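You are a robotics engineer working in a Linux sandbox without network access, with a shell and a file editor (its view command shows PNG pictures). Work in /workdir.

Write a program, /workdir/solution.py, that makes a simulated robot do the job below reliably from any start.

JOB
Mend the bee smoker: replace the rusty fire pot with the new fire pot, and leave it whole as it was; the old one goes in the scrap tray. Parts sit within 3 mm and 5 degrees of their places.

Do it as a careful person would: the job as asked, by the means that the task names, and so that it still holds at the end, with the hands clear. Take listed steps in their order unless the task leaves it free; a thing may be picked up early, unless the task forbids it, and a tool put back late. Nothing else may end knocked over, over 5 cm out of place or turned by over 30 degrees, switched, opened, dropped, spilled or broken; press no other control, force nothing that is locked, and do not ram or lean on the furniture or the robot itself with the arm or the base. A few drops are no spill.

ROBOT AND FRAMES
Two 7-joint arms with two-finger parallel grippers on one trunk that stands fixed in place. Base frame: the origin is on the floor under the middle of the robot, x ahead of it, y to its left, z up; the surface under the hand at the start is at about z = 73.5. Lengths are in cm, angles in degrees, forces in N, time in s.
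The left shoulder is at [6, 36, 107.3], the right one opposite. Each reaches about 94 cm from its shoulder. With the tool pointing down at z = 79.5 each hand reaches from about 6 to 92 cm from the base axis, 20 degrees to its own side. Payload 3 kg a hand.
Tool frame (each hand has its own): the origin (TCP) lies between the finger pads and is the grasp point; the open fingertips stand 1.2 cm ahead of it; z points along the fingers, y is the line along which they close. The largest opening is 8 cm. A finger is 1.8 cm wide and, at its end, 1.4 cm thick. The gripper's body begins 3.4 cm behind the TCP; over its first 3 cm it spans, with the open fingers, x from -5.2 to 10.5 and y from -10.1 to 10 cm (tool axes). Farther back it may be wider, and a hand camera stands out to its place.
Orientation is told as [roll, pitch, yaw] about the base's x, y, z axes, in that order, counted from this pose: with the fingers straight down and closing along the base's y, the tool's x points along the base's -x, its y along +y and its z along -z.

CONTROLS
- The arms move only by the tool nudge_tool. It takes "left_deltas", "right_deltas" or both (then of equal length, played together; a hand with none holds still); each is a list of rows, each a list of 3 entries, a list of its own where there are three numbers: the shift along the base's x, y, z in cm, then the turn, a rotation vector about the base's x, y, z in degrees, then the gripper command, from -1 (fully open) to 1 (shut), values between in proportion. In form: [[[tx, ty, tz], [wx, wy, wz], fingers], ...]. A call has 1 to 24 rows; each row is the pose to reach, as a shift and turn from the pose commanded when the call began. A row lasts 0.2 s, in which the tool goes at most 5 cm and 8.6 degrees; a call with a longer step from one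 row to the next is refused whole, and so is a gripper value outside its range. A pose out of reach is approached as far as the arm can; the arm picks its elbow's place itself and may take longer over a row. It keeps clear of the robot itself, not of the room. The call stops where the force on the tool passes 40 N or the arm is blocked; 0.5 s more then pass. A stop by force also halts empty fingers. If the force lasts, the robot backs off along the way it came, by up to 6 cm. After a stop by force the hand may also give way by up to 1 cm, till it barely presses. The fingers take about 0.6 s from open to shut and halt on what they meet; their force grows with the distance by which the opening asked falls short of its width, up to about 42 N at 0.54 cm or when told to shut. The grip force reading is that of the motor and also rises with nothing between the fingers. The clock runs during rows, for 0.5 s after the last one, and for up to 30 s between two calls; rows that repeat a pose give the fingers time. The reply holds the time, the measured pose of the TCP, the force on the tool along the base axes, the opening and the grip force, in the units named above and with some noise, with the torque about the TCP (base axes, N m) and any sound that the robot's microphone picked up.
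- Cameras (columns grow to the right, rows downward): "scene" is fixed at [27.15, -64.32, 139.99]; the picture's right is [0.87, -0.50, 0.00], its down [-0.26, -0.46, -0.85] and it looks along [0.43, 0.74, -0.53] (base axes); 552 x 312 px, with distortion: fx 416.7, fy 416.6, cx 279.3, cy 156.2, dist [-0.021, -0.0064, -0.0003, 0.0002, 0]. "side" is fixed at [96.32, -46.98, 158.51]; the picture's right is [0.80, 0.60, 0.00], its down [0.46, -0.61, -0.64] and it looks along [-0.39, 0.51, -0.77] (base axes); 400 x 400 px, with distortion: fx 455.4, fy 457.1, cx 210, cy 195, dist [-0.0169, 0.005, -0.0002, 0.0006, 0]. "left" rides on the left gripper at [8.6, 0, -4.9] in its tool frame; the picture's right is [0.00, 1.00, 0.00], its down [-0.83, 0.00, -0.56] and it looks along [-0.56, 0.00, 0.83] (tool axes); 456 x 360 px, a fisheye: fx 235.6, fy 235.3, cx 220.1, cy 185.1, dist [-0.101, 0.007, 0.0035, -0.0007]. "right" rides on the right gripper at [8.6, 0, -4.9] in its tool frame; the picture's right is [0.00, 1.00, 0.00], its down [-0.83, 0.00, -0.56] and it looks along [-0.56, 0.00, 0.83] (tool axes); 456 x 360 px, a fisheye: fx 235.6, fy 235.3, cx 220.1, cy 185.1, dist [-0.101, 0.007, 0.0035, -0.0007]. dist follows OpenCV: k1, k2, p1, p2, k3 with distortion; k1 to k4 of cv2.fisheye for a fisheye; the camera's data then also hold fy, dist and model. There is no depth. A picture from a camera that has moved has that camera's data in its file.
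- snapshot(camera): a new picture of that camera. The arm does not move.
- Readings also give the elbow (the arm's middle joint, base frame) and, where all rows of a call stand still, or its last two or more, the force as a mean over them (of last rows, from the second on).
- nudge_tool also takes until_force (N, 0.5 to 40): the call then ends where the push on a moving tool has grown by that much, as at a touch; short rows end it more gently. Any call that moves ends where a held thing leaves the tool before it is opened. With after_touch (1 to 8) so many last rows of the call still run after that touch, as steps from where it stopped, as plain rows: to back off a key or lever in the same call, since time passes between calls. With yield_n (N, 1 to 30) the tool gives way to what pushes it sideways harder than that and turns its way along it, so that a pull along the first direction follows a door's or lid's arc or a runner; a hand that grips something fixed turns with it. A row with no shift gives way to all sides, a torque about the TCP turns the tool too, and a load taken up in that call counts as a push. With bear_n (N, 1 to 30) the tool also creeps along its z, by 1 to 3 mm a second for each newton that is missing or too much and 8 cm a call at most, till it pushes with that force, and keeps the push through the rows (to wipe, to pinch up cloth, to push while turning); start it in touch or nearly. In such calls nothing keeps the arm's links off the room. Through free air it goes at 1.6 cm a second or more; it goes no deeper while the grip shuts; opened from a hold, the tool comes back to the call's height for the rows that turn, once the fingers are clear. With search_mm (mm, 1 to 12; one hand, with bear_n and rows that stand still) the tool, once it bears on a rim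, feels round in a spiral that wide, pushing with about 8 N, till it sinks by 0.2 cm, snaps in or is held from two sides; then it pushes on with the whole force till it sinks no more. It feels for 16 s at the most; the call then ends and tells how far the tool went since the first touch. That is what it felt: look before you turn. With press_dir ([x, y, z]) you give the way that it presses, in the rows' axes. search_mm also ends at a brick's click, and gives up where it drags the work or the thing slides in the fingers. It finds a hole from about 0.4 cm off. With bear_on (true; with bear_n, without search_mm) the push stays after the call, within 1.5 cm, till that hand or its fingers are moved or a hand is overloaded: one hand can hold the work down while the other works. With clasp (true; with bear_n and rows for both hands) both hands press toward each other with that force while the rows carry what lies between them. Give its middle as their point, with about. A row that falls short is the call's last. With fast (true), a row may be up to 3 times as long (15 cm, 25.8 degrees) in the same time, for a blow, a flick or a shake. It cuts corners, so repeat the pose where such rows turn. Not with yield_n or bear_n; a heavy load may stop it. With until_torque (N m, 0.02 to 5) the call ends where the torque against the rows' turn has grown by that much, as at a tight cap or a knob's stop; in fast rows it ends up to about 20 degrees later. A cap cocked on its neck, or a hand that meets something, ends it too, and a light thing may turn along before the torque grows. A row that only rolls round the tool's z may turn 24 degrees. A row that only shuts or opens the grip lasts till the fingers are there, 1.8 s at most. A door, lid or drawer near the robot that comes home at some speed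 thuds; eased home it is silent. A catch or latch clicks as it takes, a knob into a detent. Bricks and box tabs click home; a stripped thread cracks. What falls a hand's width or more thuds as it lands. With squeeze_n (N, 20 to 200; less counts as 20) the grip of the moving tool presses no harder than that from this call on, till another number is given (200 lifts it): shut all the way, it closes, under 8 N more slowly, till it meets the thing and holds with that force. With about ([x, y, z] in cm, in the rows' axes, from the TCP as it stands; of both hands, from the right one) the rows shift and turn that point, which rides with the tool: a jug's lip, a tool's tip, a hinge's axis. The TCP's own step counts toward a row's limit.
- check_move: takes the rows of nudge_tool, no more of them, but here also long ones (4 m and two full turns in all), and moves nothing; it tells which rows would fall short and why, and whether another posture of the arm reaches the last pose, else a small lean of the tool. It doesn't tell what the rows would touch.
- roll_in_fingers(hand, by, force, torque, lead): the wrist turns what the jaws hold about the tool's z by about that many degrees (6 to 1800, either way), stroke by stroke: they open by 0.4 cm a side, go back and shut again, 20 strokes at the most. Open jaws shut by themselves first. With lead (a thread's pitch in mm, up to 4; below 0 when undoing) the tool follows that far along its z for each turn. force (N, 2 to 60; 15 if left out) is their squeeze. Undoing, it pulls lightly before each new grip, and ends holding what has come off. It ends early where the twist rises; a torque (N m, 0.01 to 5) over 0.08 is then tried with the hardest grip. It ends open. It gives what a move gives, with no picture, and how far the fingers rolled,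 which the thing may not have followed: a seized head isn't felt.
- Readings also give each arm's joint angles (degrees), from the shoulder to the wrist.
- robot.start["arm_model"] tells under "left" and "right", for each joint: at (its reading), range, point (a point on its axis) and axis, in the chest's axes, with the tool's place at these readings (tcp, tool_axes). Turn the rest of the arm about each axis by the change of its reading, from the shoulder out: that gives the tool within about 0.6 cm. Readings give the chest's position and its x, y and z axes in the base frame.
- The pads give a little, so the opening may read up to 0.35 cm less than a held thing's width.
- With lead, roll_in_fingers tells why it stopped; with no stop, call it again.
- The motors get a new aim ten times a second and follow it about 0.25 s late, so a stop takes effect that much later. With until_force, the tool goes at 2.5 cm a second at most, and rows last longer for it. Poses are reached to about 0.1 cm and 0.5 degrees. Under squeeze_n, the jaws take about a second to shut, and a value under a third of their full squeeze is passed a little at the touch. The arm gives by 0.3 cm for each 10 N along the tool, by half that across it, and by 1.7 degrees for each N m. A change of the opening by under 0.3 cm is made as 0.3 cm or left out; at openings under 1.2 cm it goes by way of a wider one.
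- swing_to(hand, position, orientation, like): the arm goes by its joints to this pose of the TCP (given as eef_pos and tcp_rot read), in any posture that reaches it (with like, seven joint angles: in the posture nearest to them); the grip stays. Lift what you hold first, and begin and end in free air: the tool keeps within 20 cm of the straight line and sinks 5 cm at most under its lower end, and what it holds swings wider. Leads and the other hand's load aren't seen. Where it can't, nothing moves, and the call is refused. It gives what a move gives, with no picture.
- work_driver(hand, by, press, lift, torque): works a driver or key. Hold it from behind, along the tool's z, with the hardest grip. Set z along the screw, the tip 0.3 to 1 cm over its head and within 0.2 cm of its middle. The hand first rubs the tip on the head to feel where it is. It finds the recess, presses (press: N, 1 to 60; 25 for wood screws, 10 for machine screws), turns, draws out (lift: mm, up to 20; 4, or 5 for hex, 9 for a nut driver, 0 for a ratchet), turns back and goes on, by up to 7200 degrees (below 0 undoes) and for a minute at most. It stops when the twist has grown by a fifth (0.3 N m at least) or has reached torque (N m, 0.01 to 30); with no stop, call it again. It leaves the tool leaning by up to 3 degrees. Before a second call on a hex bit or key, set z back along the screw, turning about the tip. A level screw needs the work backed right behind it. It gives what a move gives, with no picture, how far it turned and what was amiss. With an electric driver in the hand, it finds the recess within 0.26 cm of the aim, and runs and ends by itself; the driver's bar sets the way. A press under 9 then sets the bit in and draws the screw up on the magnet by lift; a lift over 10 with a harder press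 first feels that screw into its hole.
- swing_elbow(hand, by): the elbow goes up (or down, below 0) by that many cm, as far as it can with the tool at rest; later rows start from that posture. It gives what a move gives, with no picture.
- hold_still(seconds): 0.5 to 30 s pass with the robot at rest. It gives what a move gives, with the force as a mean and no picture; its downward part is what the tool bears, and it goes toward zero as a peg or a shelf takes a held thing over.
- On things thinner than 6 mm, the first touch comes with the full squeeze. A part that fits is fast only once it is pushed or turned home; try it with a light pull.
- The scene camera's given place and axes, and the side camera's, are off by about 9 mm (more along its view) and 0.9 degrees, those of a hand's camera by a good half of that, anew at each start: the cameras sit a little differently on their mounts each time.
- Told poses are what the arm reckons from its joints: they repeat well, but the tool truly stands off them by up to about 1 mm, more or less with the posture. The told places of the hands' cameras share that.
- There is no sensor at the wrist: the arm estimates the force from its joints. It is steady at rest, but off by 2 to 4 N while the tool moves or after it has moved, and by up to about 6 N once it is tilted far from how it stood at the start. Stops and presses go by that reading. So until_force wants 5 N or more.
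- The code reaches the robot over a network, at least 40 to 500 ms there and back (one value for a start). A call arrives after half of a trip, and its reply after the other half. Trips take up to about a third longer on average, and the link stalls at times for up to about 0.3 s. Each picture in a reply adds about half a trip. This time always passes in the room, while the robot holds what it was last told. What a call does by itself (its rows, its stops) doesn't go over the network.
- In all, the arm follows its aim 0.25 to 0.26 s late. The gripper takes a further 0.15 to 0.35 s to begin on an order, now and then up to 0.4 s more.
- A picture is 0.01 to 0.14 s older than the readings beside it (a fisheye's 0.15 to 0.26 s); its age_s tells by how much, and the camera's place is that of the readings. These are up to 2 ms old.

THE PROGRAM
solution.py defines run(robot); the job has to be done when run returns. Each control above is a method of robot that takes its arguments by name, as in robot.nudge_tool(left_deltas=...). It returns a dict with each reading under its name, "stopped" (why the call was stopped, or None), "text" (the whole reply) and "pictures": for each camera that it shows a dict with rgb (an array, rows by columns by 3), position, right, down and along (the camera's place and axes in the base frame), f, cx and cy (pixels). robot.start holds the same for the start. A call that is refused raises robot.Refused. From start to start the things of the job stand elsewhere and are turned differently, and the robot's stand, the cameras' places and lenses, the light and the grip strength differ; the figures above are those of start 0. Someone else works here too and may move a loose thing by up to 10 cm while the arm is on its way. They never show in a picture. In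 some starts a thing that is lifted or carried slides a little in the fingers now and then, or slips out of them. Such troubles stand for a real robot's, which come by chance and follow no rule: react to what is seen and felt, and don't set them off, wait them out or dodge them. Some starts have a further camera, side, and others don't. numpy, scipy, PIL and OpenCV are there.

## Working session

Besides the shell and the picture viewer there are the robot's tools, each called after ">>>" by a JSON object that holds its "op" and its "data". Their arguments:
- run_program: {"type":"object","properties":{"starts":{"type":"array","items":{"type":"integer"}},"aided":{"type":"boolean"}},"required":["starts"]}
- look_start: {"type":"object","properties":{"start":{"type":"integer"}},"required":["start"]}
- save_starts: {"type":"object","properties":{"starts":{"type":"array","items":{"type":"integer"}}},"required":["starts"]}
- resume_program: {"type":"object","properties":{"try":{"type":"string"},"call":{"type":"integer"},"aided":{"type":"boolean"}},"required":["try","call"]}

Start 0 reads:
clock: 0.0
left_eef_pos: [60.31, 21.19, 113.5]
left_tcp_rot: [0.0, 0.0, 0.0]
left_force: [0.0, 0.0, 0.0]
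left_wrist_torque: [0.0, 0.0, 0.0]
left_width: 8.0
left_grip_force: 0.0
left_joint angles: [10.8, 0.4, 4.5, 108.5, 0.0, 71.1, 15.3]
left_elbow: [14.19, 33.79, 138.79]
right_eef_pos: [57.25, -35.29, 114.34]
right_tcp_rot: [0.0, 0.0, 0.0]
right_force: [0.0, 0.0, 0.0]
right_wrist_torque: [0.0, 0.0, 0.0]
right_width: 8.0
right_grip_force: 0.0
right_joint angles: [1.0, -8.6, -0.2, 117.6, 0.0, 70.9, 0.8]
right_elbow: [9.49, -35.99, 139.79]
chest position: [-0.01, 0.01, 107.29]
chest axes: [[1.0, -0.0002, 0.0], [0.0002, 1.0, 0.0], [0.0, 0.0, 1.0]]
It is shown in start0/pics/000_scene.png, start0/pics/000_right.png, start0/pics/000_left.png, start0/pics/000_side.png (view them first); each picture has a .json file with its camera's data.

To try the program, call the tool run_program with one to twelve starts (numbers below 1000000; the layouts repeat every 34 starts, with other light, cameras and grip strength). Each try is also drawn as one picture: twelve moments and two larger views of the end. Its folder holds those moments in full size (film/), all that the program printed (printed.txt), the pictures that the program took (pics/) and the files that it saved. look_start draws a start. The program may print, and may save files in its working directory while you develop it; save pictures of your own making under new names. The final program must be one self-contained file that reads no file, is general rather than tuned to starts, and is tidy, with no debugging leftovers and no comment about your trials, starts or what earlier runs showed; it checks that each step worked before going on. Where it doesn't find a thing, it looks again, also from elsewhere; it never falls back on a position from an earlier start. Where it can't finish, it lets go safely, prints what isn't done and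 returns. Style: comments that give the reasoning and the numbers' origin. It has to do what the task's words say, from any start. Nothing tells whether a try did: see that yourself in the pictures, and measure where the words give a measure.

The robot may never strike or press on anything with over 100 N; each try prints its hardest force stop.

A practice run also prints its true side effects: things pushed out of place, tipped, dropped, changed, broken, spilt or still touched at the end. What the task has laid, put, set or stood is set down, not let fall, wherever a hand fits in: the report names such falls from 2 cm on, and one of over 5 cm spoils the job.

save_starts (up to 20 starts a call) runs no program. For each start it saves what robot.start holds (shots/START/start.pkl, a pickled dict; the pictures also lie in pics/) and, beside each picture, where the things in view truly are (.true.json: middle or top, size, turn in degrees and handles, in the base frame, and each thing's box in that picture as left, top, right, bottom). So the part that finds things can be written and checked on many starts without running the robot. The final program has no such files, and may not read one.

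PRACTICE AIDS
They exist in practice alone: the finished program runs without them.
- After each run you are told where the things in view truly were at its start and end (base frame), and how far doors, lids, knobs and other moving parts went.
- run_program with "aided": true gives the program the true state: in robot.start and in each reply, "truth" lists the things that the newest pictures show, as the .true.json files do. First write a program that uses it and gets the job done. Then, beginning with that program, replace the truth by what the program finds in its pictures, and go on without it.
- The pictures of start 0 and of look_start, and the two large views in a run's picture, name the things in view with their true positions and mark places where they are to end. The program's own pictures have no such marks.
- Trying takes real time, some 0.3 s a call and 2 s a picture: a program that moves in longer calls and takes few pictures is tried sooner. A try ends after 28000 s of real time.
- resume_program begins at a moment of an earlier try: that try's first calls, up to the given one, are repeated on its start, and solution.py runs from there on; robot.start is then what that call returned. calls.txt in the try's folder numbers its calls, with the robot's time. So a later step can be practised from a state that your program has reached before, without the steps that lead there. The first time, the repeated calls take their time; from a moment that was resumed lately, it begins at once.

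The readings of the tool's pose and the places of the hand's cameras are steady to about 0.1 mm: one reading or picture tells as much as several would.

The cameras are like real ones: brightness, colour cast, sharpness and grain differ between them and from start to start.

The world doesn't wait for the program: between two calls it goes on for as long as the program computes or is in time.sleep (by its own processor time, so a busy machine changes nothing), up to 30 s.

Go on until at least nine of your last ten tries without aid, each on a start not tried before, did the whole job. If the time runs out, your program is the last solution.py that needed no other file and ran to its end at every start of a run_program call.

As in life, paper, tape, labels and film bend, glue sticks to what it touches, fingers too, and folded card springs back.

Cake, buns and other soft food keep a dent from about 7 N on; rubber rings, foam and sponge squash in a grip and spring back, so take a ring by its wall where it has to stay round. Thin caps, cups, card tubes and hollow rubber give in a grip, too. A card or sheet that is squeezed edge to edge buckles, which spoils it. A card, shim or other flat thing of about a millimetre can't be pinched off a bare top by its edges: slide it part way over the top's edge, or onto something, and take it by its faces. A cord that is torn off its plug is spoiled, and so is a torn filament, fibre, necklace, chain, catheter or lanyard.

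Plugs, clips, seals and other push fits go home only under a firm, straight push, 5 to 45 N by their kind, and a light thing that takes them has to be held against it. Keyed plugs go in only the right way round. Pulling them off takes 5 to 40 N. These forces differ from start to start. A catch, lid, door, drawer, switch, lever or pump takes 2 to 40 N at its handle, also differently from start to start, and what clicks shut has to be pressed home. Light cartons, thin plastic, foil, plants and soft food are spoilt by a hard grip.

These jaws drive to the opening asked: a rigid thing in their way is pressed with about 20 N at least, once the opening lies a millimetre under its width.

```bash
cd /workdir; ls -laR . | head -50; cat start0/pics/*.json; nproc; free -g; python3 -c "import cv2, scipy, numpy; print(cv2.__version__, scipy.__version__, numpy.__version__)"; pip list 2>/dev/null
```

```text
.:
total 16
drwxr-xr-x  4 agent agent 4096 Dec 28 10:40 .
drwxr-xr-x 22 root  root  4096 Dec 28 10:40 ..
drwxr-xr-x  2 agent agent 4096 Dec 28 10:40 pics
drwxr-xr-x  3 agent agent 4096 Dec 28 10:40 start0

./pics:
total 8
drwxr-xr-x 2 agent agent 4096 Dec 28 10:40 .
drwxr-xr-x 4 agent agent 4096 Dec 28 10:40 ..

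./start0:
total 12
drwxr-xr-x 3 agent agent 4096 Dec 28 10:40 .
drwxr-xr-x 4 agent agent 4096 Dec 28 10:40 ..
drwxr-xr-x 2 agent agent 4096 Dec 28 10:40 pics

./start0/pics:
total 972
drwxr-xr-x 2 agent agent   4096 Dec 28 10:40 .
drwxr-xr-x 3 agent agent   4096 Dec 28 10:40 ..
-rw-r--r-- 1 agent agent    269 Jan  1  1970 000_left.json
-rw-r--r-- 1 agent agent 222857 Jan  1  1970 000_left.png
-rw-r--r-- 1 agent agent    270 Jan  1  1970 000_right.json
-rw-r--r-- 1 agent agent 191425 Jan  1  1970 000_right.png
-rw-r--r-- 1 agent agent    276 Jan  1  1970 000_scene.json
-rw-r--r-- 1 agent agent 287432 Jan  1  1970 000_scene.png
-rw-r--r-- 1 agent agent    273 Jan  1  1970 000_side.json
-rw-r--r-- 1 agent agent 259814 Jan  1  1970 000_side.png
{"position": [51.71, 21.16, 118.38], "right": [0.0001, 1.0, -0.0004], "down": [0.8268, 0.0001, 0.5625], "along": [0.5625, -0.0004, -0.8268], "f": 235.6, "cx": 220.1, "cy": 185.1, "fy": 235.3, "dist": [-0.101, 0.007, 0.0035, -0.0007], "model": "fisheye", "age_s": 0.209}{"position": [48.71, -35.24, 119.23], "right": [0.0001, 1.0, -0.0008], "down": [0.8266, 0.0004, 0.5629], "along": [0.5629, -0.0007, -0.8266], "f": 235.6, "cx": 220.1, "cy": 185.1, "fy": 235.3, "dist": [-0.101, 0.007, 0.0035, -0.0007], "model": "fisheye", "age_s": 0.178}{"position": [27.15, -64.32, 139.99], "right": [0.8655, -0.5009, 0.0], "down": [-0.2637, -0.4557, -0.8502], "along": [0.4258, 0.7358, -0.5265], "f": 416.7, "cx": 279.3, "cy": 156.2, "fy": 416.6, "dist": [-0.021, -0.0064, -0.0003, 0.0002, 0], "model": "radial", "age_s": 0.046}{"position": [96.32, -46.98, 158.51], "right": [0.7994, 0.6008, 0.0], "down": [0.461, -0.6134, -0.6413], "along": [-0.3853, 0.5126, -0.7673], "f": 455.4, "cx": 210.0, "cy": 195.0, "fy": 457.1, "dist": [-0.0169, 0.005, -0.0002, 0.0006,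 0], "model": "radial", "age_s": 0.027}2
               total        used        free      shared  buff/cache   available
Mem:               3           0           3           0           0           3
Swap:              0           0           0
4.12.0 1.16.1 2.3.5
```

View /workdir/start0/pics/000_scene.png

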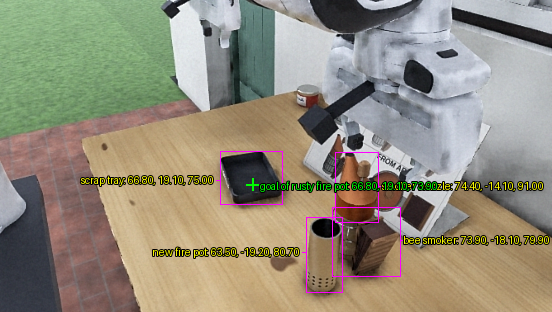

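View /workdir/start0/pics/000_right.png

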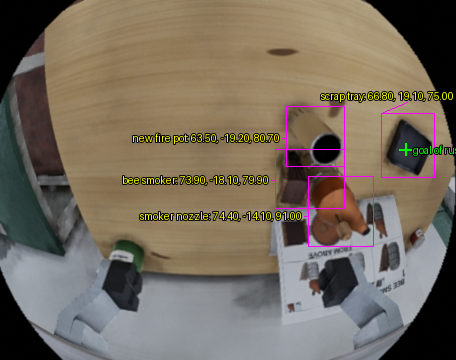

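View /workdir/start0/pics/000_left.png

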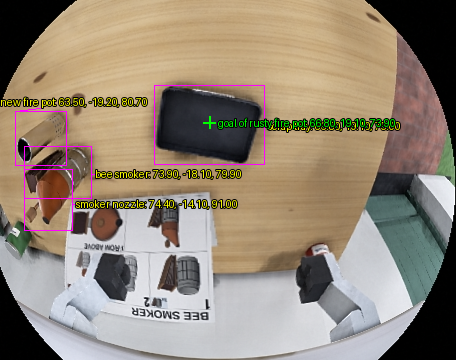

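View /workdir/start0/pics/000_side.png

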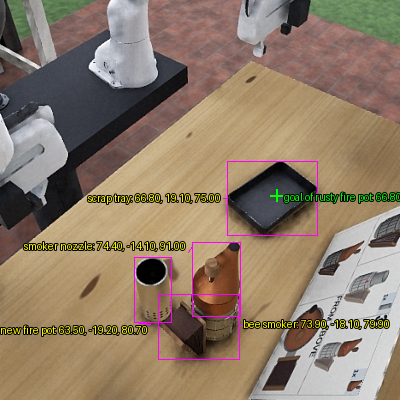

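>>> {"op": "save_starts", "data": {"starts": [0,1,2,3,4,5,6,7,8,9,10,11,12,13,14,15,16,17,18,19]}}

```text
shots/0: start.pkl, pics/000_scene.true.json, pics/000_right.true.json, pics/000_left.true.json, pics/000_side.true.json
shots/1: start.pkl, pics/000_scene.true.json, pics/000_right.true.json, pics/000_left.true.json, pics/000_side.true.json
shots/2: start.pkl, pics/000_scene.true.json, pics/000_right.true.json, pics/000_left.true.json, pics/000_side.true.json
shots/3: start.pkl, pics/000_scene.true.json, pics/000_right.true.json, pics/000_left.true.json, pics/000_side.true.json
shots/4: start.pkl, pics/000_scene.true.json, pics/000_right.true.json, pics/000_left.true.json, pics/000_side.true.json
shots/5: start.pkl, pics/000_scene.true.json, pics/000_right.true.json, pics/000_left.true.json, pics/000_side.true.json
shots/6: start.pkl, pics/000_scene.true.json, pics/000_right.true.json, pics/000_left.true.json, pics/000_side.true.json
shots/7: start.pkl, pics/000_scene.true.json, pics/000_right.true.json, pics/000_left.true.json, pics/000_side.true.json
shots/8: start.pkl, pics/000_scene.true.json, pics/000_right.true.json, pics/000_left.true.json, pics/000_side.true.json
shots/9: start.pkl, pics/000_scene.true.json, pics/000_right.true.json, pics/000_left.true.json, pics/000_side.true.json
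shots/10: start.pkl, pics/000_scene.true.json, pics/000_right.true.json, pics/000_left.true.json, pics/000_side.true.json
shots/11: start.pkl, pics/000_scene.true.json, pics/000_right.true.json, pics/000_left.true.json, pics/000_side.true.json
shots/12: start.pkl, pics/000_scene.true.json, pics/000_right.true.json, pics/000_left.true.json, pics/000_side.true.json
shots/13: start.pkl, pics/000_scene.true.json, pics/000_right.true.json, pics/000_left.true.json, pics/000_side.true.json
shots/14: start.pkl, pics/000_scene.true.json, pics/000_right.true.json, pics/000_left.true.json, pics/000_side.true.json
shots/15: start.pkl, pics/000_scene.true.json, pics/000_right.true.json, pics/000_left.true.json, pics/000_side.true.json
shots/16: start.pkl, pics/000_scene.true.json, pics/000_right.true.json, pics/000_left.true.json, pics/000_side.true.json
shots/17: start.pkl, pics/000_scene.true.json, pics/000_right.true.json, pics/000_left.true.json, pics/000_side.true.json
shots/18: start.pkl, pics/000_scene.true.json, pics/000_right.true.json, pics/000_left.true.json, pics/000_side.true.json
shots/19: start.pkl, pics/000_scene.true.json, pics/000_right.true.json, pics/000_left.true.json, pics/000_side.true.json
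```

>>> {"op": "save_starts", "data": {"starts": [20,21,22,23,24,25,26,27,28,29,30,31,32,33]}}

```text
shots/20: start.pkl, pics/000_scene.true.json, pics/000_right.true.json, pics/000_left.true.json, pics/000_side.true.json
shots/21: start.pkl, pics/000_scene.true.json, pics/000_right.true.json, pics/000_left.true.json, pics/000_side.true.json
shots/22: start.pkl, pics/000_scene.true.json, pics/000_right.true.json, pics/000_left.true.json, pics/000_side.true.json
shots/23: start.pkl, pics/000_scene.true.json, pics/000_right.true.json, pics/000_left.true.json, pics/000_side.true.json
shots/24: start.pkl, pics/000_scene.true.json, pics/000_right.true.json, pics/000_left.true.json, pics/000_side.true.json
shots/25: start.pkl, pics/000_scene.true.json, pics/000_right.true.json, pics/000_left.true.json, pics/000_side.true.json
shots/26: start.pkl, pics/000_scene.true.json, pics/000_right.true.json, pics/000_left.true.json, pics/000_side.true.json
shots/27: start.pkl, pics/000_scene.true.json, pics/000_right.true.json, pics/000_left.true.json, pics/000_side.true.json
shots/28: start.pkl, pics/000_scene.true.json, pics/000_right.true.json, pics/000_left.true.json, pics/000_side.true.json
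shots/29: start.pkl, pics/000_scene.true.json, pics/000_right.true.json, pics/000_left.true.json, pics/000_side.true.json
shots/30: start.pkl, pics/000_scene.true.json, pics/000_right.true.json, pics/000_left.true.json, pics/000_side.true.json
shots/31: start.pkl, pics/000_scene.true.json, pics/000_right.true.json, pics/000_left.true.json, pics/000_side.true.json
shots/32: start.pkl, pics/000_scene.true.json, pics/000_right.true.json, pics/000_left.true.json, pics/000_side.true.json
shots/33: start.pkl, pics/000_scene.true.json, pics/000_right.true.json, pics/000_left.true.json, pics/000_side.true.json
```

```bash
cd /workdir; ls shots/0 shots/0/pics; cat shots/0/pics/*.true.json; python3 -c "
import pickle
d=pickle.load(open('shots/0/start.pkl','rb'))
for k,v in d.items():
    if k=='pictures':
        for c,p in v.items(): print(c,{a:(b if a!='rgb' else b.shape) for a,b in p.items()})
    else: print(k,repr(v))
"
```

```text
shots/0:
pics
start.pkl

shots/0/pics:
000_left.json
000_left.png
000_left.true.json
000_right.json
000_right.png
000_right.true.json
000_scene.json
000_scene.png
000_scene.true.json
000_side.json
000_side.png
000_side.true.json
{"time_s": 0.0, "things": [{"name": "bee smoker", "centre": [73.9, -18.1, 79.9], "size": [15.3, 7.8, 12.8], "yaw": -97.0, "tilt": 0, "foot_top_z": [73.5, 86.3], "box": [24, 146, 91, 198]}, {"name": "new fire pot", "centre": [63.5, -19.2, 80.7], "size": [5.9, 5.9, 14.5], "yaw": -79.0, "tilt": 0, "foot_top_z": [73.5, 88.0], "box": [15, 111, 66, 165]}, {"name": "smoker nozzle", "centre": [74.4, -14.1, 91.0], "size": [9.2, 8.0, 12.0], "yaw": -97.0, "tilt": 0, "foot_top_z": [85.0, 97.0], "box": [24, 169, 72, 230]}, {"name": "porch scrap", "top": [66.8, 19.1, 73.9], "size": [18.2, 12.2], "yaw": -102.0}, {"name": "scrap tray", "centre":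 [66.8, 19.1, 75.0], "size": [19.0, 13.0, 3.0], "yaw": -102.0, "tilt": 0, "foot_top_z": [73.5, 76.5], "box": [154, 85, 264, 164]}]}{"time_s": 0.0, "things": [{"name": "bee smoker", "centre": [73.9, -18.1, 79.9], "size": [15.3, 7.8, 12.8], "yaw": -97.0, "tilt": 0, "foot_top_z": [73.5, 86.3], "box": [275, 149, 344, 208]}, {"name": "new fire pot", "centre": [63.5, -19.2, 80.7], "size": [5.9, 5.9, 14.5], "yaw": -79.0, "tilt": 0, "foot_top_z": [73.5, 88.0], "box": [286, 106, 344, 166]}, {"name": "smoker nozzle", "centre": [74.4, -14.1, 91.0], "size": [9.2, 8.0, 12.0], "yaw": -97.0, "tilt": 0, "foot_top_z": [85.0, 97.0], "box": [308, 176, 373, 246]}, {"name": "porch scrap", "top": [66.8, 19.1, 73.9], "size": [18.2, 12.2], "yaw": -102.0}, {"name": "scrap tray", "centre": [66.8, 19.1, 75.0], "size": [19.0, 13.0, 3.0], "yaw": -102.0, "tilt": 0, "foot_top_z": [73.5, 76.5], "box": [381, 113, 434, 177]}]}{"time_s": 0.0, "things": [{"name": "bee smoker", "centre": [73.9, -18.1, 79.9], "size": [15.3, 7.8, 12.8], "yaw": -97.0, "tilt": 0, "foot_top_z": [73.5, 86.3], "box": [332, 207, 400, 276]}, {"name": "new fire pot", "centre": [63.5, -19.2, 80.7], "size": [5.9, 5.9, 14.5], "yaw": -79.0, "tilt": 0, "foot_top_z": [73.5, 88.0], "box": [306, 217, 342, 292]}, {"name": "smoker nozzle", "centre": [74.4, -14.1, 91.0], "size": [9.2, 8.0, 12.0], "yaw": -97.0, "tilt": 0, "foot_top_z": [85.0, 97.0], "box": [335, 152, 378, 222]}, {"name": "porch scrap", "top": [66.8, 19.1, 73.9], "size": [18.2, 12.2], "yaw": -102.0}, {"name": "scrap tray", "centre": [66.8, 19.1, 75.0], "size": [19.0, 13.0, 3.0], "yaw": -102.0, "tilt": 0, "foot_top_z": [73.5, 76.5], "box": [220, 151, 282, 204]}]}{"time_s": 0.0, "things": [{"name": "bee smoker", "centre": [73.9, -18.1, 79.9], "size": [15.3, 7.8, 12.8], "yaw": -97.0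, "tilt": 0, "foot_top_z": [73.5, 86.3], "box": [158, 294, 239, 359]}, {"name": "new fire pot", "centre": [63.5, -19.2, 80.7], "size": [5.9, 5.9, 14.5], "yaw": -79.0, "tilt": 0, "foot_top_z": [73.5, 88.0], "box": [134, 257, 171, 322]}, {"name": "smoker nozzle", "centre": [74.4, -14.1, 91.0], "size": [9.2, 8.0, 12.0], "yaw": -97.0, "tilt": 0, "foot_top_z": [85.0, 97.0], "box": [192, 242, 240, 316]}, {"name": "porch scrap", "top": [66.8, 19.1, 73.9], "size": [18.2, 12.2], "yaw": -102.0}, {"name": "scrap tray", "centre": [66.8, 19.1, 75.0], "size": [19.0, 13.0, 3.0], "yaw": -102.0, "tilt": 0, "foot_top_z": [73.5, 76.5], "box": [227, 161, 317, 235]}]}stopped None
text 'clock: 0.0\nleft_eef_pos: [60.31, 21.19, 113.5]\nleft_tcp_rot: [0.0, 0.0, 0.0]\nleft_force: [0.0, 0.0, 0.0]\nleft_wrist_torque: [0.0, 0.0, 0.0]\nleft_width: 8.0\nleft_grip_force: 0.0\nleft_joint angles: [10.8, 0.4, 4.5, 108.5, 0.0, 71.1, 15.3]\nleft_elbow: [14.19, 33.79, 138.79]\nright_eef_pos: [57.25, -35.29, 114.34]\nright_tcp_rot: [0.0, 0.0, 0.0]\nright_force: [0.0, 0.0, 0.0]\nright_wrist_torque: [0.0, 0.0, 0.0]\nright_width: 8.0\nright_grip_force: 0.0\nright_joint angles: [1.0, -8.6, -0.2, 117.6, 0.0, 70.9, 0.8]\nright_elbow: [9.49, -35.99, 139.79]\nchest position: [-0.01, 0.01, 107.29]\nchest axes: [[1.0, -0.0002, 0.0], [0.0002, 1.0, 0.0], [0.0, 0.0, 1.0]]'
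clock 0.0
left_eef_pos [60.31, 21.19, 113.5]
left_tcp_rot [0.0, 0.0, 0.0]
left_force [0.0, 0.0, 0.0]
left_wrist_torque [0.0, 0.0, 0.0]
left_width 8.0
left_grip_force 0.0
left_joint angles [10.8, 0.4, 4.5, 108.5, 0.0, 71.1, 15.3]
left_elbow [14.19, 33.79, 138.79]
right_eef_pos [57.25, -35.29, 114.34]
right_tcp_rot [0.0, 0.0, 0.0]
right_force [0.0, 0.0, 0.0]
right_wrist_torque [0.0, 0.0, 0.0]
right_width 8.0
right_grip_force 0.0
right_joint angles [1.0, -8.6, -0.2, 117.6, 0.0, 70.9, 0.8]
right_elbow [9.49, -35.99, 139.79]
chest position [-0.01, 0.01, 107.29]
chest axes [[1.0, -0.0002, 0.0], [0.0002, 1.0, 0.0], [0.0, 0.0, 1.0]]
scene {'position': array([ 27.15, -64.32, 139.99]), 'right': array([ 0.8655, -0.5009,  0.    ]), 'down': array([-0.2637, -0.4557, -0.8502]), 'along': array([ 0.4258,  0.7358, -0.5265]), 'f': 416.7, 'cx': 279.3, 'cy': 156.2, 'fy': 416.6, 'dist': array([-0.021 , -0.0064, -0.0003,  0.0002,  0.    ]), 'model': 'radial', 'age_s': 0.046, 'rgb': (312, 552, 3)}
right {'position': array([ 48.71, -35.24, 119.23]), 'right': array([ 1.e-04,  1.e+00, -8.e-04]), 'down': array([8.266e-01, 4.000e-04, 5.629e-01]), 'along': array([ 5.629e-01, -7.000e-04, -8.266e-01]), 'f': 235.6, 'cx': 220.1, 'cy': 185.1, 'fy': 235.3, 'dist': array([-0.101 ,  0.007 ,  0.0035, -0.0007]), 'model': 'fisheye', 'age_s': 0.178, 'rgb': (360, 456, 3)}
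left {'position': array([ 51.71,  21.16, 118.38]), 'right': array([ 1.e-04,  1.e+00, -4.e-04]), 'down': array([8.268e-01, 1.000e-04, 5.625e-01]), 'along': array([ 5.625e-01, -4.000e-04, -8.268e-01]), 'f': 235.6, 'cx': 220.1, 'cy': 185.1, 'fy': 235.3, 'dist': array([-0.101 ,  0.007 ,  0.0035, -0.0007]), 'model': 'fisheye', 'age_s': 0.209, 'rgb': (360, 456, 3)}
side {'position': array([ 96.32, -46.98, 158.51]), 'right': array([0.7994, 0.6008, 0.    ]), 'down': array([ 0.461 , -0.6134, -0.6413]), 'along': array([-0.3853,  0.5126, -0.7673]), 'f': 455.4, 'cx': 210.0, 'cy': 195.0, 'fy': 457.1, 'dist': array([-0.0169,  0.005 , -0.0002,  0.0006,  0.    ]), 'model': 'radial', 'age_s': 0.027, 'rgb': (400, 400, 3)}
arm_model {'left': {'at': [10.8, 0.44, 4.46, 108.48, -0.04, 71.08, 15.25], 'range': [[-164.0, 164.0], [-99.0, 99.0], [-164.0, 164.0], [6.0, 174.0], [-164.0, 164.0], [-33.0, 179.0], [-209.0, 119.0]], 'point': [[6.0, 36.0, 0.0], [6.0, 36.0, 0.0], [6.24, 35.95, 31.6], [14.2, 33.78, 31.54], [51.82, 23.52, 26.89], [51.82, 23.52, 26.89], [60.31, 21.2, 16.19]], 'axis': [[0.0, 0.0, -1.0], [0.1874, 0.9823, 0.0], [-0.0076, 0.0014, -1.0], [0.2632, 0.9647, -0.0006], [-0.9126, 0.2491, 0.3243], [0.2634, 0.9647, 0.0001], [0.0, -0.0001, 1.0]], 'slides': [False, False, False, False, False, False, False], 'tcp': [60.31, 21.2, 6.19], 'tool_axes': [[-1.0, 0.0004, 0.0], [0.0004, 1.0, 0.0001], [0.0, 0.0001, -1.0]]}, 'right': {'at': [0.96, -8.55, -0.15, 117.59, -0.02, 70.93, 0.82], 'range': [[-164.0, 164.0], [-99.0, 99.0], [-164.0, 164.0], [6.0, 174.0], [-164.0, 164.0], [-33.0, 179.0], [-209.0, 119.0]], 'point': [[6.0, -36.0, 0.0], [6.0, -36.0, 0.0], [1.3, -36.08, 31.25], [9.46, -35.96, 32.48], [48.45, -35.41, 27.75], [48.45, -35.41, 27.75], [57.25, -35.29, 17.05]], 'axis': [[0.0, 0.0, 1.0], [-0.0168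, 0.9999, 0.0], [-0.1487, -0.0025, 0.9889], [-0.0141, 0.9999, 0.0004], [0.9452, 0.0135, -0.3262], [-0.0143, 0.9999, 0.0], [0.0005, 0.0, -1.0]], 'slides': [False, False, False, False, False, False, False], 'tcp': [57.26, -35.29, 7.05], 'tool_axes': [[-1.0, 0.0, -0.0005], [0.0, 1.0, 0.0], [0.0005, 0.0, -1.0]]}}
```

```bash
cd /workdir; cat > dump.py <<'E'
import pickle,json,glob
for s in range(34):
    d=pickle.load(open(f'shots/{s}/start.pkl','rb'))
    T={}
    for f in glob.glob(f'shots/{s}/pics/*.true.json'):
        for t in json.load(open(f))['things']: T[t['name']]=t
    print(s,list(d['pictures']),d['left_eef_pos'],d['right_eef_pos'],d['left_tcp_rot'],d['right_tcp_rot'],d['chest position'])
    for n,t in T.items():
        if n!='porch scrap':print('    ',n,t.get('centre'),t['size'],t['yaw'],t.get('foot_top_z'))
E
python3 dump.py
```

```text
0 ['scene', 'right', 'left', 'side'] [60.31, 21.19, 113.5] [57.25, -35.29, 114.34] [0.0, 0.0, 0.0] [0.0, 0.0, 0.0] [-0.01, 0.01, 107.29]
     bee smoker [73.9, -18.1, 79.9] [15.3, 7.8, 12.8] -97.0 [73.5, 86.3]
     new fire pot [63.5, -19.2, 80.7] [5.9, 5.9, 14.5] -79.0 [73.5, 88.0]
     smoker nozzle [74.4, -14.1, 91.0] [9.2, 8.0, 12.0] -97.0 [85.0, 97.0]
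     scrap tray [66.8, 19.1, 75.0] [19.0, 13.0, 3.0] -102.0 [73.5, 76.5]
1 ['scene', 'right', 'left', 'side'] [64.53, 12.53, 108.44] [50.44, -29.83, 114.46] [0.0, 0.0, 0.1] [0.0, 0.1, 0.0] [-0.01, 0.01, 107.3]
     bee smoker [70.0, -17.3, 79.9] [15.3, 7.8, 12.8] -163.0 [73.5, 86.3]
     new fire pot [67.5, -35.1, 80.7] [5.9, 5.9, 14.5] 96.0 [73.5, 88.0]
     smoker nozzle [73.9, -16.1, 91.0] [9.2, 8.0, 12.0] -163.0 [85.0, 97.0]
     scrap tray [86.7, 12.0, 75.0] [19.0, 13.0, 3.0] -127.0 [73.5, 76.5]
2 ['scene', 'right', 'left', 'side'] [41.46, 58.39, 114.23] [56.36, -39.17, 111.45] [-0.1, 0.1, 0.1] [0.0, -0.1, 0.0] [0.01, -0.02, 107.3]
     bee smoker [74.3, -12.8, 79.9] [15.3, 7.8, 12.8] -70.0 [73.5, 86.3]
     new fire pot [58.8, -28.9, 80.7] [5.9, 5.9, 14.5] 64.0 [73.5, 88.0]
     smoker nozzle [72.9, -9.0, 91.0] [9.2, 8.0, 12.0] -70.0 [85.0, 97.0]
3 ['scene', 'right', 'left', 'side'] [55.32, 13.15, 115.79] [50.28, -44.35, 107.55] [0.0, 0.0, 0.0] [0.2, -0.2, -0.3] [0.01, 0.01, 107.3]
     bee smoker [73.5, -18.7, 79.9] [15.3, 7.8, 12.8] -160.0 [73.5, 86.3]
     new fire pot [75.1, -38.4, 80.7] [5.9, 5.9, 14.5] -151.0 [73.5, 88.0]
     smoker nozzle [77.3, -17.4, 91.0] [9.2, 8.0, 12.0] -160.0 [85.0, 97.0]
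     scrap tray [62.7, 6.0, 75.0] [19.0, 13.0, 3.0] -65.0 [73.5, 76.5]
4 ['scene', 'right', 'left', 'side'] [52.7, 32.13, 115.08] [61.67, -19.21, 116.82] [0.0, -0.1, 0.0] [0.0, 0.0, 0.0] [0.0, -0.0, 107.28]
     bee smoker [74.7, -0.5, 79.9] [15.3, 7.8, 12.8] -147.0 [73.5, 86.3]
     new fire pot [48.6, 2.7, 80.7] [5.9, 5.9, 14.5] 48.0 [73.5, 88.0]
     smoker nozzle [78.1, 1.7, 91.0] [9.2, 8.0, 12.0] -147.0 [85.0, 97.0]
     scrap tray [53.7, 23.6, 75.0] [19.0, 13.0, 3.0] -120.0 [73.5, 76.5]
5 ['scene', 'right', 'left', 'side'] [63.69, 16.51, 114.47] [51.35, -34.28, 116.76] [0.0, 0.0, 0.0] [0.0, 0.0, 0.0] [-0.0, 0.01, 107.29]
     bee smoker [69.9, -18.9, 79.9] [15.3, 7.8, 12.8] -111.0 [73.5, 86.3]
     new fire pot [84.6, -33.3, 80.7] [5.9, 5.9, 14.5] -51.0 [73.5, 88.0]
     smoker nozzle [71.4, -15.1, 91.0] [9.2, 8.0, 12.0] -111.0 [85.0, 97.0]
     scrap tray [68.6, 9.6, 75.0] [19.0, 13.0, 3.0] -67.0 [73.5, 76.5]
6 ['scene', 'right', 'left', 'side'] [49.46, 21.07, 109.95] [52.38, -24.16, 112.18] [0.0, 0.0, -0.1] [0.0, 0.0, -0.1] [-0.01, -0.01, 107.3]
     bee smoker [68.8, -11.8, 79.9] [15.3, 7.8, 12.8] -87.0 [73.5, 86.3]
     new fire pot [86.3, -2.2, 80.7] [5.9, 5.9, 14.5] -43.0 [73.5, 88.0]
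     smoker nozzle [68.5, -7.8, 91.0] [9.2, 8.0, 12.0] -87.0 [85.0, 97.0]
     scrap tray [76.6, 18.7, 75.0] [19.0, 13.0, 3.0] -104.0 [73.5, 76.5]
7 ['scene', 'right', 'left', 'side'] [65.06, 12.28, 109.23] [48.18, -26.94, 112.7] [0.0, 0.1, 0.0] [0.0, 0.0, 0.0] [-0.0, 0.01, 107.29]
     bee smoker [70.7, -15.4, 79.9] [15.3, 7.8, 12.8] -120.0 [73.5, 86.3]
     new fire pot [68.4, -31.2, 80.7] [5.9, 5.9, 14.5] -93.0 [73.5, 88.0]
     smoker nozzle [72.7, -11.9, 91.0] [9.2, 8.0, 12.0] -120.0 [85.0, 97.0]
     scrap tray [78.5, 3.8, 75.0] [19.0, 13.0, 3.0] 16.0 [73.5, 76.5]
8 ['scene', 'right', 'left', 'side'] [56.39, 19.41, 112.44] [47.92, -21.1, 110.72] [0.0, 0.0, 0.0] [0.0, 0.0, 0.0] [0.01, 0.0, 107.3]
     bee smoker [79.6, -4.7, 79.9] [15.3, 7.8, 12.8] -72.0 [73.5, 86.3]
     new fire pot [63.5, -22.9, 80.7] [5.9, 5.9, 14.5] -141.0 [73.5, 88.0]
     smoker nozzle [78.4, -0.9, 91.0] [9.2, 8.0, 12.0] -72.0 [85.0, 97.0]
     scrap tray [71.3, 20.8, 75.0] [19.0, 13.0, 3.0] -106.0 [73.5, 76.5]
9 ['scene', 'right', 'left', 'side'] [49.15, 21.55, 108.95] [59.69, -20.48, 115.73] [0.0, 0.0, 0.0] [-0.1, 0.0, 0.0] [-0.0, 0.0, 107.31]
     bee smoker [69.2, -4.8, 79.9] [15.3, 7.8, 12.8] -111.0 [73.5, 86.3]
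     new fire pot [45.3, 2.7, 80.7] [5.9, 5.9, 14.5] -54.0 [73.5, 88.0]
     smoker nozzle [70.6, -1.1, 91.0] [9.2, 8.0, 12.0] -111.0 [85.0, 97.0]
     scrap tray [53.7, 24.9, 75.0] [19.0, 13.0, 3.0] -118.0 [73.5, 76.5]
10 ['scene', 'right', 'left', 'side'] [48.4, 18.69, 110.61] [51.66, -22.43, 111.79] [0.0, -0.1, 0.1] [0.0, 0.0, 0.0] [0.01, 0.0, 107.32]
     bee smoker [72.8, -2.5, 79.9] [15.3, 7.8, 12.8] -68.0 [73.5, 86.3]
     new fire pot [77.3, -23.3, 80.7] [5.9, 5.9, 14.5] -106.0 [73.5, 88.0]
     smoker nozzle [71.3, 1.3, 91.0] [9.2, 8.0, 12.0] -68.0 [85.0, 97.0]
     scrap tray [65.0, 18.6, 75.0] [19.0, 13.0, 3.0] -101.0 [73.5, 76.5]
11 ['scene', 'right', 'left', 'side'] [56.07, 25.97, 111.39] [65.02, -25.1, 114.08] [0.0, 0.0, 0.0] [0.0, 0.0, 0.0] [0.0, 0.0, 107.3]
     bee smoker [71.2, -2.3, 79.9] [15.3, 7.8, 12.8] -39.0 [73.5, 86.3]
     new fire pot [55.4, -9.1, 80.7] [5.9, 5.9, 14.5] 126.0 [73.5, 88.0]
     smoker nozzle [68.1, 0.2, 91.0] [9.2, 8.0, 12.0] -39.0 [85.0, 97.0]
12 ['scene', 'right', 'left', 'side'] [53.93, 21.93, 116.85] [53.91, -23.87, 111.83] [0.0, 0.0, -0.1] [-0.1, 0.1, 0.0] [0.01, 0.01, 107.31]
     bee smoker [66.5, -12.5, 79.9] [15.3, 7.8, 12.8] -97.0 [73.5, 86.3]
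     new fire pot [44.9, 5.3, 80.7] [5.9, 5.9, 14.5] -113.0 [73.5, 88.0]
     smoker nozzle [66.9, -8.5, 91.0] [9.2, 8.0, 12.0] -97.0 [85.0, 97.0]
     scrap tray [63.7, 12.5, 75.0] [19.0, 13.0, 3.0] 156.0 [73.5, 76.5]
13 ['scene', 'right', 'left', 'side'] [50.57, 16.12, 110.81] [43.07, -29.67, 108.37] [0.0, -0.1, 0.0] [-0.1, 0.1, 0.0] [0.02, -0.01, 107.29]
     bee smoker [74.9, -15.2, 79.9] [15.3, 7.8, 12.8] -162.0 [73.5, 86.3]
     new fire pot [58.6, -24.2, 80.7] [5.9, 5.9, 14.5] -57.0 [73.5, 88.0]
     smoker nozzle [78.7, -13.9, 91.0] [9.2, 8.0, 12.0] -162.0 [85.0, 97.0]
     scrap tray [71.7, 13.7, 75.0] [19.0, 13.0, 3.0] -94.0 [73.5, 76.5]
14 ['scene', 'right', 'left', 'side'] [63.39, 26.2, 110.09] [53.98, -23.62, 113.05] [0.0, 0.0, -0.1] [0.0, 0.0, 0.0] [-0.0, -0.02, 107.3]
     bee smoker [73.9, -3.6, 79.9] [15.3, 7.8, 12.8] -63.0 [73.5, 86.3]
     new fire pot [73.7, -24.8, 80.7] [5.9, 5.9, 14.5] -27.0 [73.5, 88.0]
     smoker nozzle [72.1, 0.0, 91.0] [9.2, 8.0, 12.0] -63.0 [85.0, 97.0]
     scrap tray [63.1, 22.7, 75.0] [19.0, 13.0, 3.0] -55.0 [73.5, 76.5]
15 ['scene', 'right', 'left', 'side'] [52.62, 10.75, 114.16] [52.55, -23.62, 110.88] [0.0, 0.0, 0.0] [0.0, 0.0, -0.1] [-0.0, 0.01, 107.3]
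     bee smoker [70.9, -9.0, 79.9] [15.3, 7.8, 12.8] -89.0 [73.5, 86.3]
     new fire pot [77.6, -27.0, 80.7] [5.9, 5.9, 14.5] 48.0 [73.5, 88.0]
     smoker nozzle [70.8, -4.9, 91.0] [9.2, 8.0, 12.0] -89.0 [85.0, 97.0]
     scrap tray [62.5, 12.0, 75.0] [19.0, 13.0, 3.0] -109.0 [73.5, 76.5]
16 ['scene', 'right', 'left', 'side'] [64.8, 25.17, 113.28] [63.52, -28.38, 109.29] [0.0, 0.0, 0.0] [0.0, 0.0, -0.1] [-0.0, -0.02, 107.29]
     bee smoker [55.1, -1.4, 79.9] [15.3, 7.8, 12.8] -135.0 [73.5, 86.3]
     new fire pot [71.7, 0.5, 80.7] [5.9, 5.9, 14.5] 33.0 [73.5, 88.0]
     smoker nozzle [58.0, 1.5, 91.0] [9.2, 8.0, 12.0] -135.0 [85.0, 97.0]
     scrap tray [62.3, 20.7, 75.0] [19.0, 13.0, 3.0] -54.0 [73.5, 76.5]
17 ['scene', 'right', 'left', 'side'] [52.26, 20.15, 116.38] [54.07, -22.47, 114.81] [0.0, 0.0, 0.0] [0.0, 0.0, 0.0] [-0.0, 0.0, 107.29]
     bee smoker [65.9, -4.0, 79.9] [15.3, 7.8, 12.8] -115.0 [73.5, 86.3]
     new fire pot [51.4, -16.4, 80.7] [5.9, 5.9, 14.5] -40.0 [73.5, 88.0]
     smoker nozzle [67.6, -0.3, 91.0] [9.2, 8.0, 12.0] -115.0 [85.0, 97.0]
     scrap tray [61.3, 23.9, 75.0] [19.0, 13.0, 3.0] -90.0 [73.5, 76.5]
18 ['scene', 'right', 'left', 'side'] [64.54, 17.15, 109.06] [48.36, -27.76, 106.85] [0.0, 0.0, 0.0] [0.0, 0.1, 0.1] [-0.0, 0.0, 107.29]
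     bee smoker [60.7, -16.6, 79.9] [15.3, 7.8, 12.8] -115.0 [73.5, 86.3]
     new fire pot [62.9, -35.4, 80.7] [5.9, 5.9, 14.5] -135.0 [73.5, 88.0]
     smoker nozzle [62.4, -13.0, 91.0] [9.2, 8.0, 12.0] -115.0 [85.0, 97.0]
     scrap tray [68.3, 14.8, 75.0] [19.0, 13.0, 3.0] -127.0 [73.5, 76.5]
19 ['scene', 'right', 'left', 'side'] [55.38, 15.59, 107.48] [44.71, -27.24, 108.84] [-0.2, 0.0, 0.3] [0.0, 0.0, 0.0] [-0.01, -0.02, 107.3]
     bee smoker [69.6, -11.0, 79.9] [15.3, 7.8, 12.8] -89.0 [73.5, 86.3]
     new fire pot [66.7, -32.9, 80.7] [5.9, 5.9, 14.5] -101.0 [73.5, 88.0]
     smoker nozzle [69.5, -7.0, 91.0] [9.2, 8.0, 12.0] -89.0 [85.0, 97.0]
     scrap tray [75.4, 13.1, 75.0] [19.0, 13.0, 3.0] -64.0 [73.5, 76.5]
20 ['scene', 'right', 'left', 'side'] [53.3, 32.77, 115.52] [61.56, -13.16, 107.8] [0.0, 0.0, 0.0] [0.0, 0.0, 0.0] [-0.0, -0.01, 107.3]
     bee smoker [67.4, 6.9, 79.9] [15.3, 7.8, 12.8] -76.0 [73.5, 86.3]
     new fire pot [52.7, -1.5, 80.7] [5.9, 5.9, 14.5] -41.0 [73.5, 88.0]
     smoker nozzle [66.5, 10.8, 91.0] [9.2, 8.0, 12.0] -76.0 [85.0, 97.0]
     scrap tray [52.0, 29.2, 75.0] [19.0, 13.0, 3.0] -74.0 [73.5, 76.5]
     smoker leaflet [95.9, -1.2, 86.8] [42.0, 19.3, 26.5] -95.0 [73.5, 100.0]
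21 ['scene', 'right', 'left', 'side'] [56.78, 23.93, 107.22] [48.33, -25.85, 117.15] [0.0, -0.1, 0.0] [0.1, 0.0, -0.2] [0.0, 0.01, 107.3]
     bee smoker [79.7, -9.0, 79.9] [15.3, 7.8, 12.8] -59.0 [73.5, 86.3]
     new fire pot [83.4, -25.4, 80.7] [5.9, 5.9, 14.5] -165.0 [73.5, 88.0]
     smoker nozzle [77.6, -5.6, 91.0] [9.2, 8.0, 12.0] -59.0 [85.0, 97.0]
     scrap tray [62.7, 13.9, 75.0] [19.0, 13.0, 3.0] -126.0 [73.5, 76.5]
22 ['scene', 'right', 'left', 'side'] [48.89, 17.0, 107.37] [49.64, -16.53, 106.83] [0.0, 0.0, 0.0] [-0.1, -0.1, 0.2] [-0.01, 0.0, 107.3]
     bee smoker [66.9, 0.6, 79.9] [15.3, 7.8, 12.8] -84.0 [73.5, 86.3]
     new fire pot [78.0, -20.0, 80.7] [5.9, 5.9, 14.5] 150.0 [73.5, 88.0]
     smoker nozzle [66.5, 4.6, 91.0] [9.2, 8.0, 12.0] -84.0 [85.0, 97.0]
     scrap tray [78.7, 21.9, 75.0] [19.0, 13.0, 3.0] -83.0 [73.5, 76.5]
23 ['scene', 'right', 'left', 'side'] [50.57, 13.78, 114.54] [52.01, -33.38, 107.27] [0.0, 0.0, 0.0] [0.0, 0.0, 0.0] [-0.01, -0.0, 107.28]
     bee smoker [75.1, -11.8, 79.9] [15.3, 7.8, 12.8] -107.0 [73.5, 86.3]
     new fire pot [53.5, -16.5, 80.7] [5.9, 5.9, 14.5] 62.0 [73.5, 88.0]
     smoker nozzle [76.3, -7.9, 91.0] [9.2, 8.0, 12.0] -107.0 [85.0, 97.0]
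     scrap tray [67.4, 17.7, 75.0] [19.0, 13.0, 3.0] -80.0 [73.5, 76.5]
24 ['scene', 'right', 'left', 'side'] [58.4, 25.51, 111.68] [58.42, -26.03, 115.36] [0.0, 0.0, 0.0] [0.0, 0.0, -0.1] [0.0, -0.01, 107.28]
     bee smoker [51.1, -8.2, 79.9] [15.3, 7.8, 12.8] -94.0 [73.5, 86.3]
     new fire pot [64.8, -4.1, 80.7] [5.9, 5.9, 14.5] 31.0 [73.5, 88.0]
     smoker nozzle [51.4, -4.2, 91.0] [9.2, 8.0, 12.0] -94.0 [85.0, 97.0]
     scrap tray [58.0, 20.7, 75.0] [19.0, 13.0, 3.0] 162.0 [73.5, 76.5]
25 ['scene', 'right', 'left', 'side'] [50.29, 13.91, 114.66] [53.32, -37.57, 112.52] [0.0, 0.0, 0.0] [0.0, 0.0, -0.1] [0.0, 0.01, 107.31]
     bee smoker [80.3, -15.8, 79.9] [15.3, 7.8, 12.8] -124.0 [73.5, 86.3]
     new fire pot [56.3, -33.8, 80.7] [5.9, 5.9, 14.5] -157.0 [73.5, 88.0]
     smoker nozzle [82.5, -12.4, 91.0] [9.2, 8.0, 12.0] -124.0 [85.0, 97.0]
     scrap tray [59.0, 2.4, 75.0] [19.0, 13.0, 3.0] -65.0 [73.5, 76.5]
26 ['scene', 'right', 'left', 'side'] [61.58, 14.52, 110.44] [45.29, -33.41, 109.54] [-0.1, 0.0, 0.0] [0.0, 0.0, 0.0] [-0.01, 0.0, 107.3]
     bee smoker [80.6, -16.9, 79.9] [15.3, 7.8, 12.8] -83.0 [73.5, 86.3]
     new fire pot [61.7, -33.4, 80.7] [5.9, 5.9, 14.5] -114.0 [73.5, 88.0]
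     smoker nozzle [80.1, -12.9, 91.0] [9.2, 8.0, 12.0] -83.0 [85.0, 97.0]
     scrap tray [59.4, 8.0, 75.0] [19.0, 13.0, 3.0] -114.0 [73.5, 76.5]
27 ['scene', 'right', 'left', 'side'] [54.05, 30.93, 112.76] [66.83, -10.2, 113.67] [0.0, 0.0, 0.0] [0.0, 0.0, 0.0] [0.0, -0.02, 107.31]
     bee smoker [61.4, 5.0, 79.9] [15.3, 7.8, 12.8] -58.0 [73.5, 86.3]
     new fire pot [83.5, 8.8, 80.7] [5.9, 5.9, 14.5] -90.0 [73.5, 88.0]
     smoker nozzle [59.2, 8.4, 91.0] [9.2, 8.0, 12.0] -58.0 [85.0, 97.0]
     scrap tray [69.9, 29.4, 75.0] [19.0, 13.0, 3.0] -104.0 [73.5, 76.5]
28 ['scene', 'right', 'left', 'side'] [47.59, 39.25, 109.27] [40.62, -5.81, 111.0] [0.0, 0.0, 0.0] [0.0, 0.0, 0.0] [0.0, -0.0, 107.3]
     bee smoker [60.3, 9.8, 79.9] [15.3, 7.8, 12.8] -68.0 [73.5, 86.3]
     new fire pot [73.8, 0.0, 80.7] [5.9, 5.9, 14.5] -19.0 [73.5, 88.0]
     smoker nozzle [58.8, 13.5, 91.0] [9.2, 8.0, 12.0] -68.0 [85.0, 97.0]
     scrap tray [74.4, 34.3, 75.0] [19.0, 13.0, 3.0] -115.0 [73.5, 76.5]
29 ['scene', 'right', 'left', 'side'] [52.24, 10.64, 116.92] [48.6, -26.63, 117.22] [0.2, 0.1, 0.0] [0.0, 0.0, 0.0] [-0.01, 0.02, 107.3]
     bee smoker [50.1, -12.3, 79.9] [15.3, 7.8, 12.8] -45.0 [73.5, 86.3]
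     new fire pot [71.4, -15.3, 80.7] [5.9, 5.9, 14.5] -24.0 [73.5, 88.0]
     smoker nozzle [47.2, -9.4, 91.0] [9.2, 8.0, 12.0] -45.0 [85.0, 97.0]
     scrap tray [65.2, 11.2, 75.0] [19.0, 13.0, 3.0] -66.0 [73.5, 76.5]
30 ['scene', 'right', 'left', 'side'] [53.49, 15.97, 111.71] [61.48, -30.27, 114.75] [0.0, 0.0, 0.0] [0.0, 0.0, 0.0] [-0.01, -0.01, 107.31]
     bee smoker [76.5, -8.7, 79.9] [15.3, 7.8, 12.8] -66.0 [73.5, 86.3]
     new fire pot [75.2, -30.9, 80.7] [5.9, 5.9, 14.5] 135.0 [73.5, 88.0]
     smoker nozzle [74.9, -5.1, 91.0] [9.2, 8.0, 12.0] -66.0 [85.0, 97.0]
     scrap tray [58.6, -1.9, 75.0] [19.0, 13.0, 3.0] -80.0 [73.5, 76.5]
31 ['scene', 'right', 'left', 'side'] [63.81, 18.04, 108.58] [47.3, -25.89, 116.37] [0.0, 0.0, 0.0] [-0.1, 0.0, -0.2] [0.01, -0.01, 107.29]
     bee smoker [75.6, -14.8, 79.9] [15.3, 7.8, 12.8] -48.0 [73.5, 86.3]
     new fire pot [96.9, -31.7, 80.7] [5.9, 5.9, 14.5] 80.0 [73.5, 88.0]
     smoker nozzle [72.9, -11.8, 91.0] [9.2, 8.0, 12.0] -48.0 [85.0, 97.0]
     scrap tray [78.7, 15.4, 75.0] [19.0, 13.0, 3.0] -99.0 [73.5, 76.5]
32 ['scene', 'right', 'left', 'side'] [33.21, 5.03, 115.61] [52.0, -33.73, 112.8] [0.0, 0.0, 0.0] [0.0, 0.0, 0.0] [0.02, 0.01, 107.31]
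     bee smoker [82.1, -17.7, 79.9] [15.3, 7.8, 12.8] -111.0 [73.5, 86.3]
     new fire pot [58.7, -12.1, 80.7] [5.9, 5.9, 14.5] 96.0 [73.5, 88.0]
     smoker nozzle [83.5, -14.0, 91.0] [9.2, 8.0, 12.0] -111.0 [85.0, 97.0]
33 ['scene', 'right', 'left', 'side'] [57.95, 18.75, 114.93] [54.03, -25.83, 116.45] [0.1, 0.0, -0.1] [0.0, -0.1, 0.0] [-0.01, 0.01, 107.29]
     bee smoker [75.1, -2.7, 79.9] [15.3, 7.8, 12.8] -160.0 [73.5, 86.3]
     new fire pot [70.7, -22.2, 80.7] [5.9, 5.9, 14.5] -52.0 [73.5, 88.0]
     smoker nozzle [78.9, -1.3, 91.0] [9.2, 8.0, 12.0] -160.0 [85.0, 97.0]
     scrap tray [62.5, 20.1, 75.0] [19.0, 13.0, 3.0] -111.0 [73.5, 76.5]
```

```bash
cd /workdir; mkdir -p v; cat > mont.py <<'E'
import pickle,sys,numpy as np,cv2
from PIL import Image
def mont(ims,cols):
    h=max(i.shape[0] for i in ims);w=max(i.shape[1] for i in ims)
    rows=(len(ims)+cols-1)//cols
    M=np.zeros((rows*h,cols*w,3),np.uint8)
    for k,i in enumerate(ims):
        M[(k//cols)*h:(k//cols)*h+i.shape[0],(k%cols)*w:(k%cols)*w+i.shape[1]]=i
    return M
if __name__=='__main__':
    cam=sys.argv[1];ss=eval(sys.argv[2]);cols=int(sys.argv[3])
    ims=[]
    for s in ss:
        d=pickle.load(open(f'shots/{s}/start.pkl','rb'))
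        im=d['pictures'][cam]['rgb'].copy()
        cv2.putText(im,str(s),(5,20),0,0.7,(255,0,0),2)
        ims.append(im)
    Image.fromarray(mont(ims,cols)).save('v/m_%s.png'%cam)
E
python3 mont.py scene "range(12)" 3; python3 mont.py left "range(12)" 4; python3 mont.py side "range(12)" 4; python3 mont.py right "range(12)" 4
```

```text
(no output)
```

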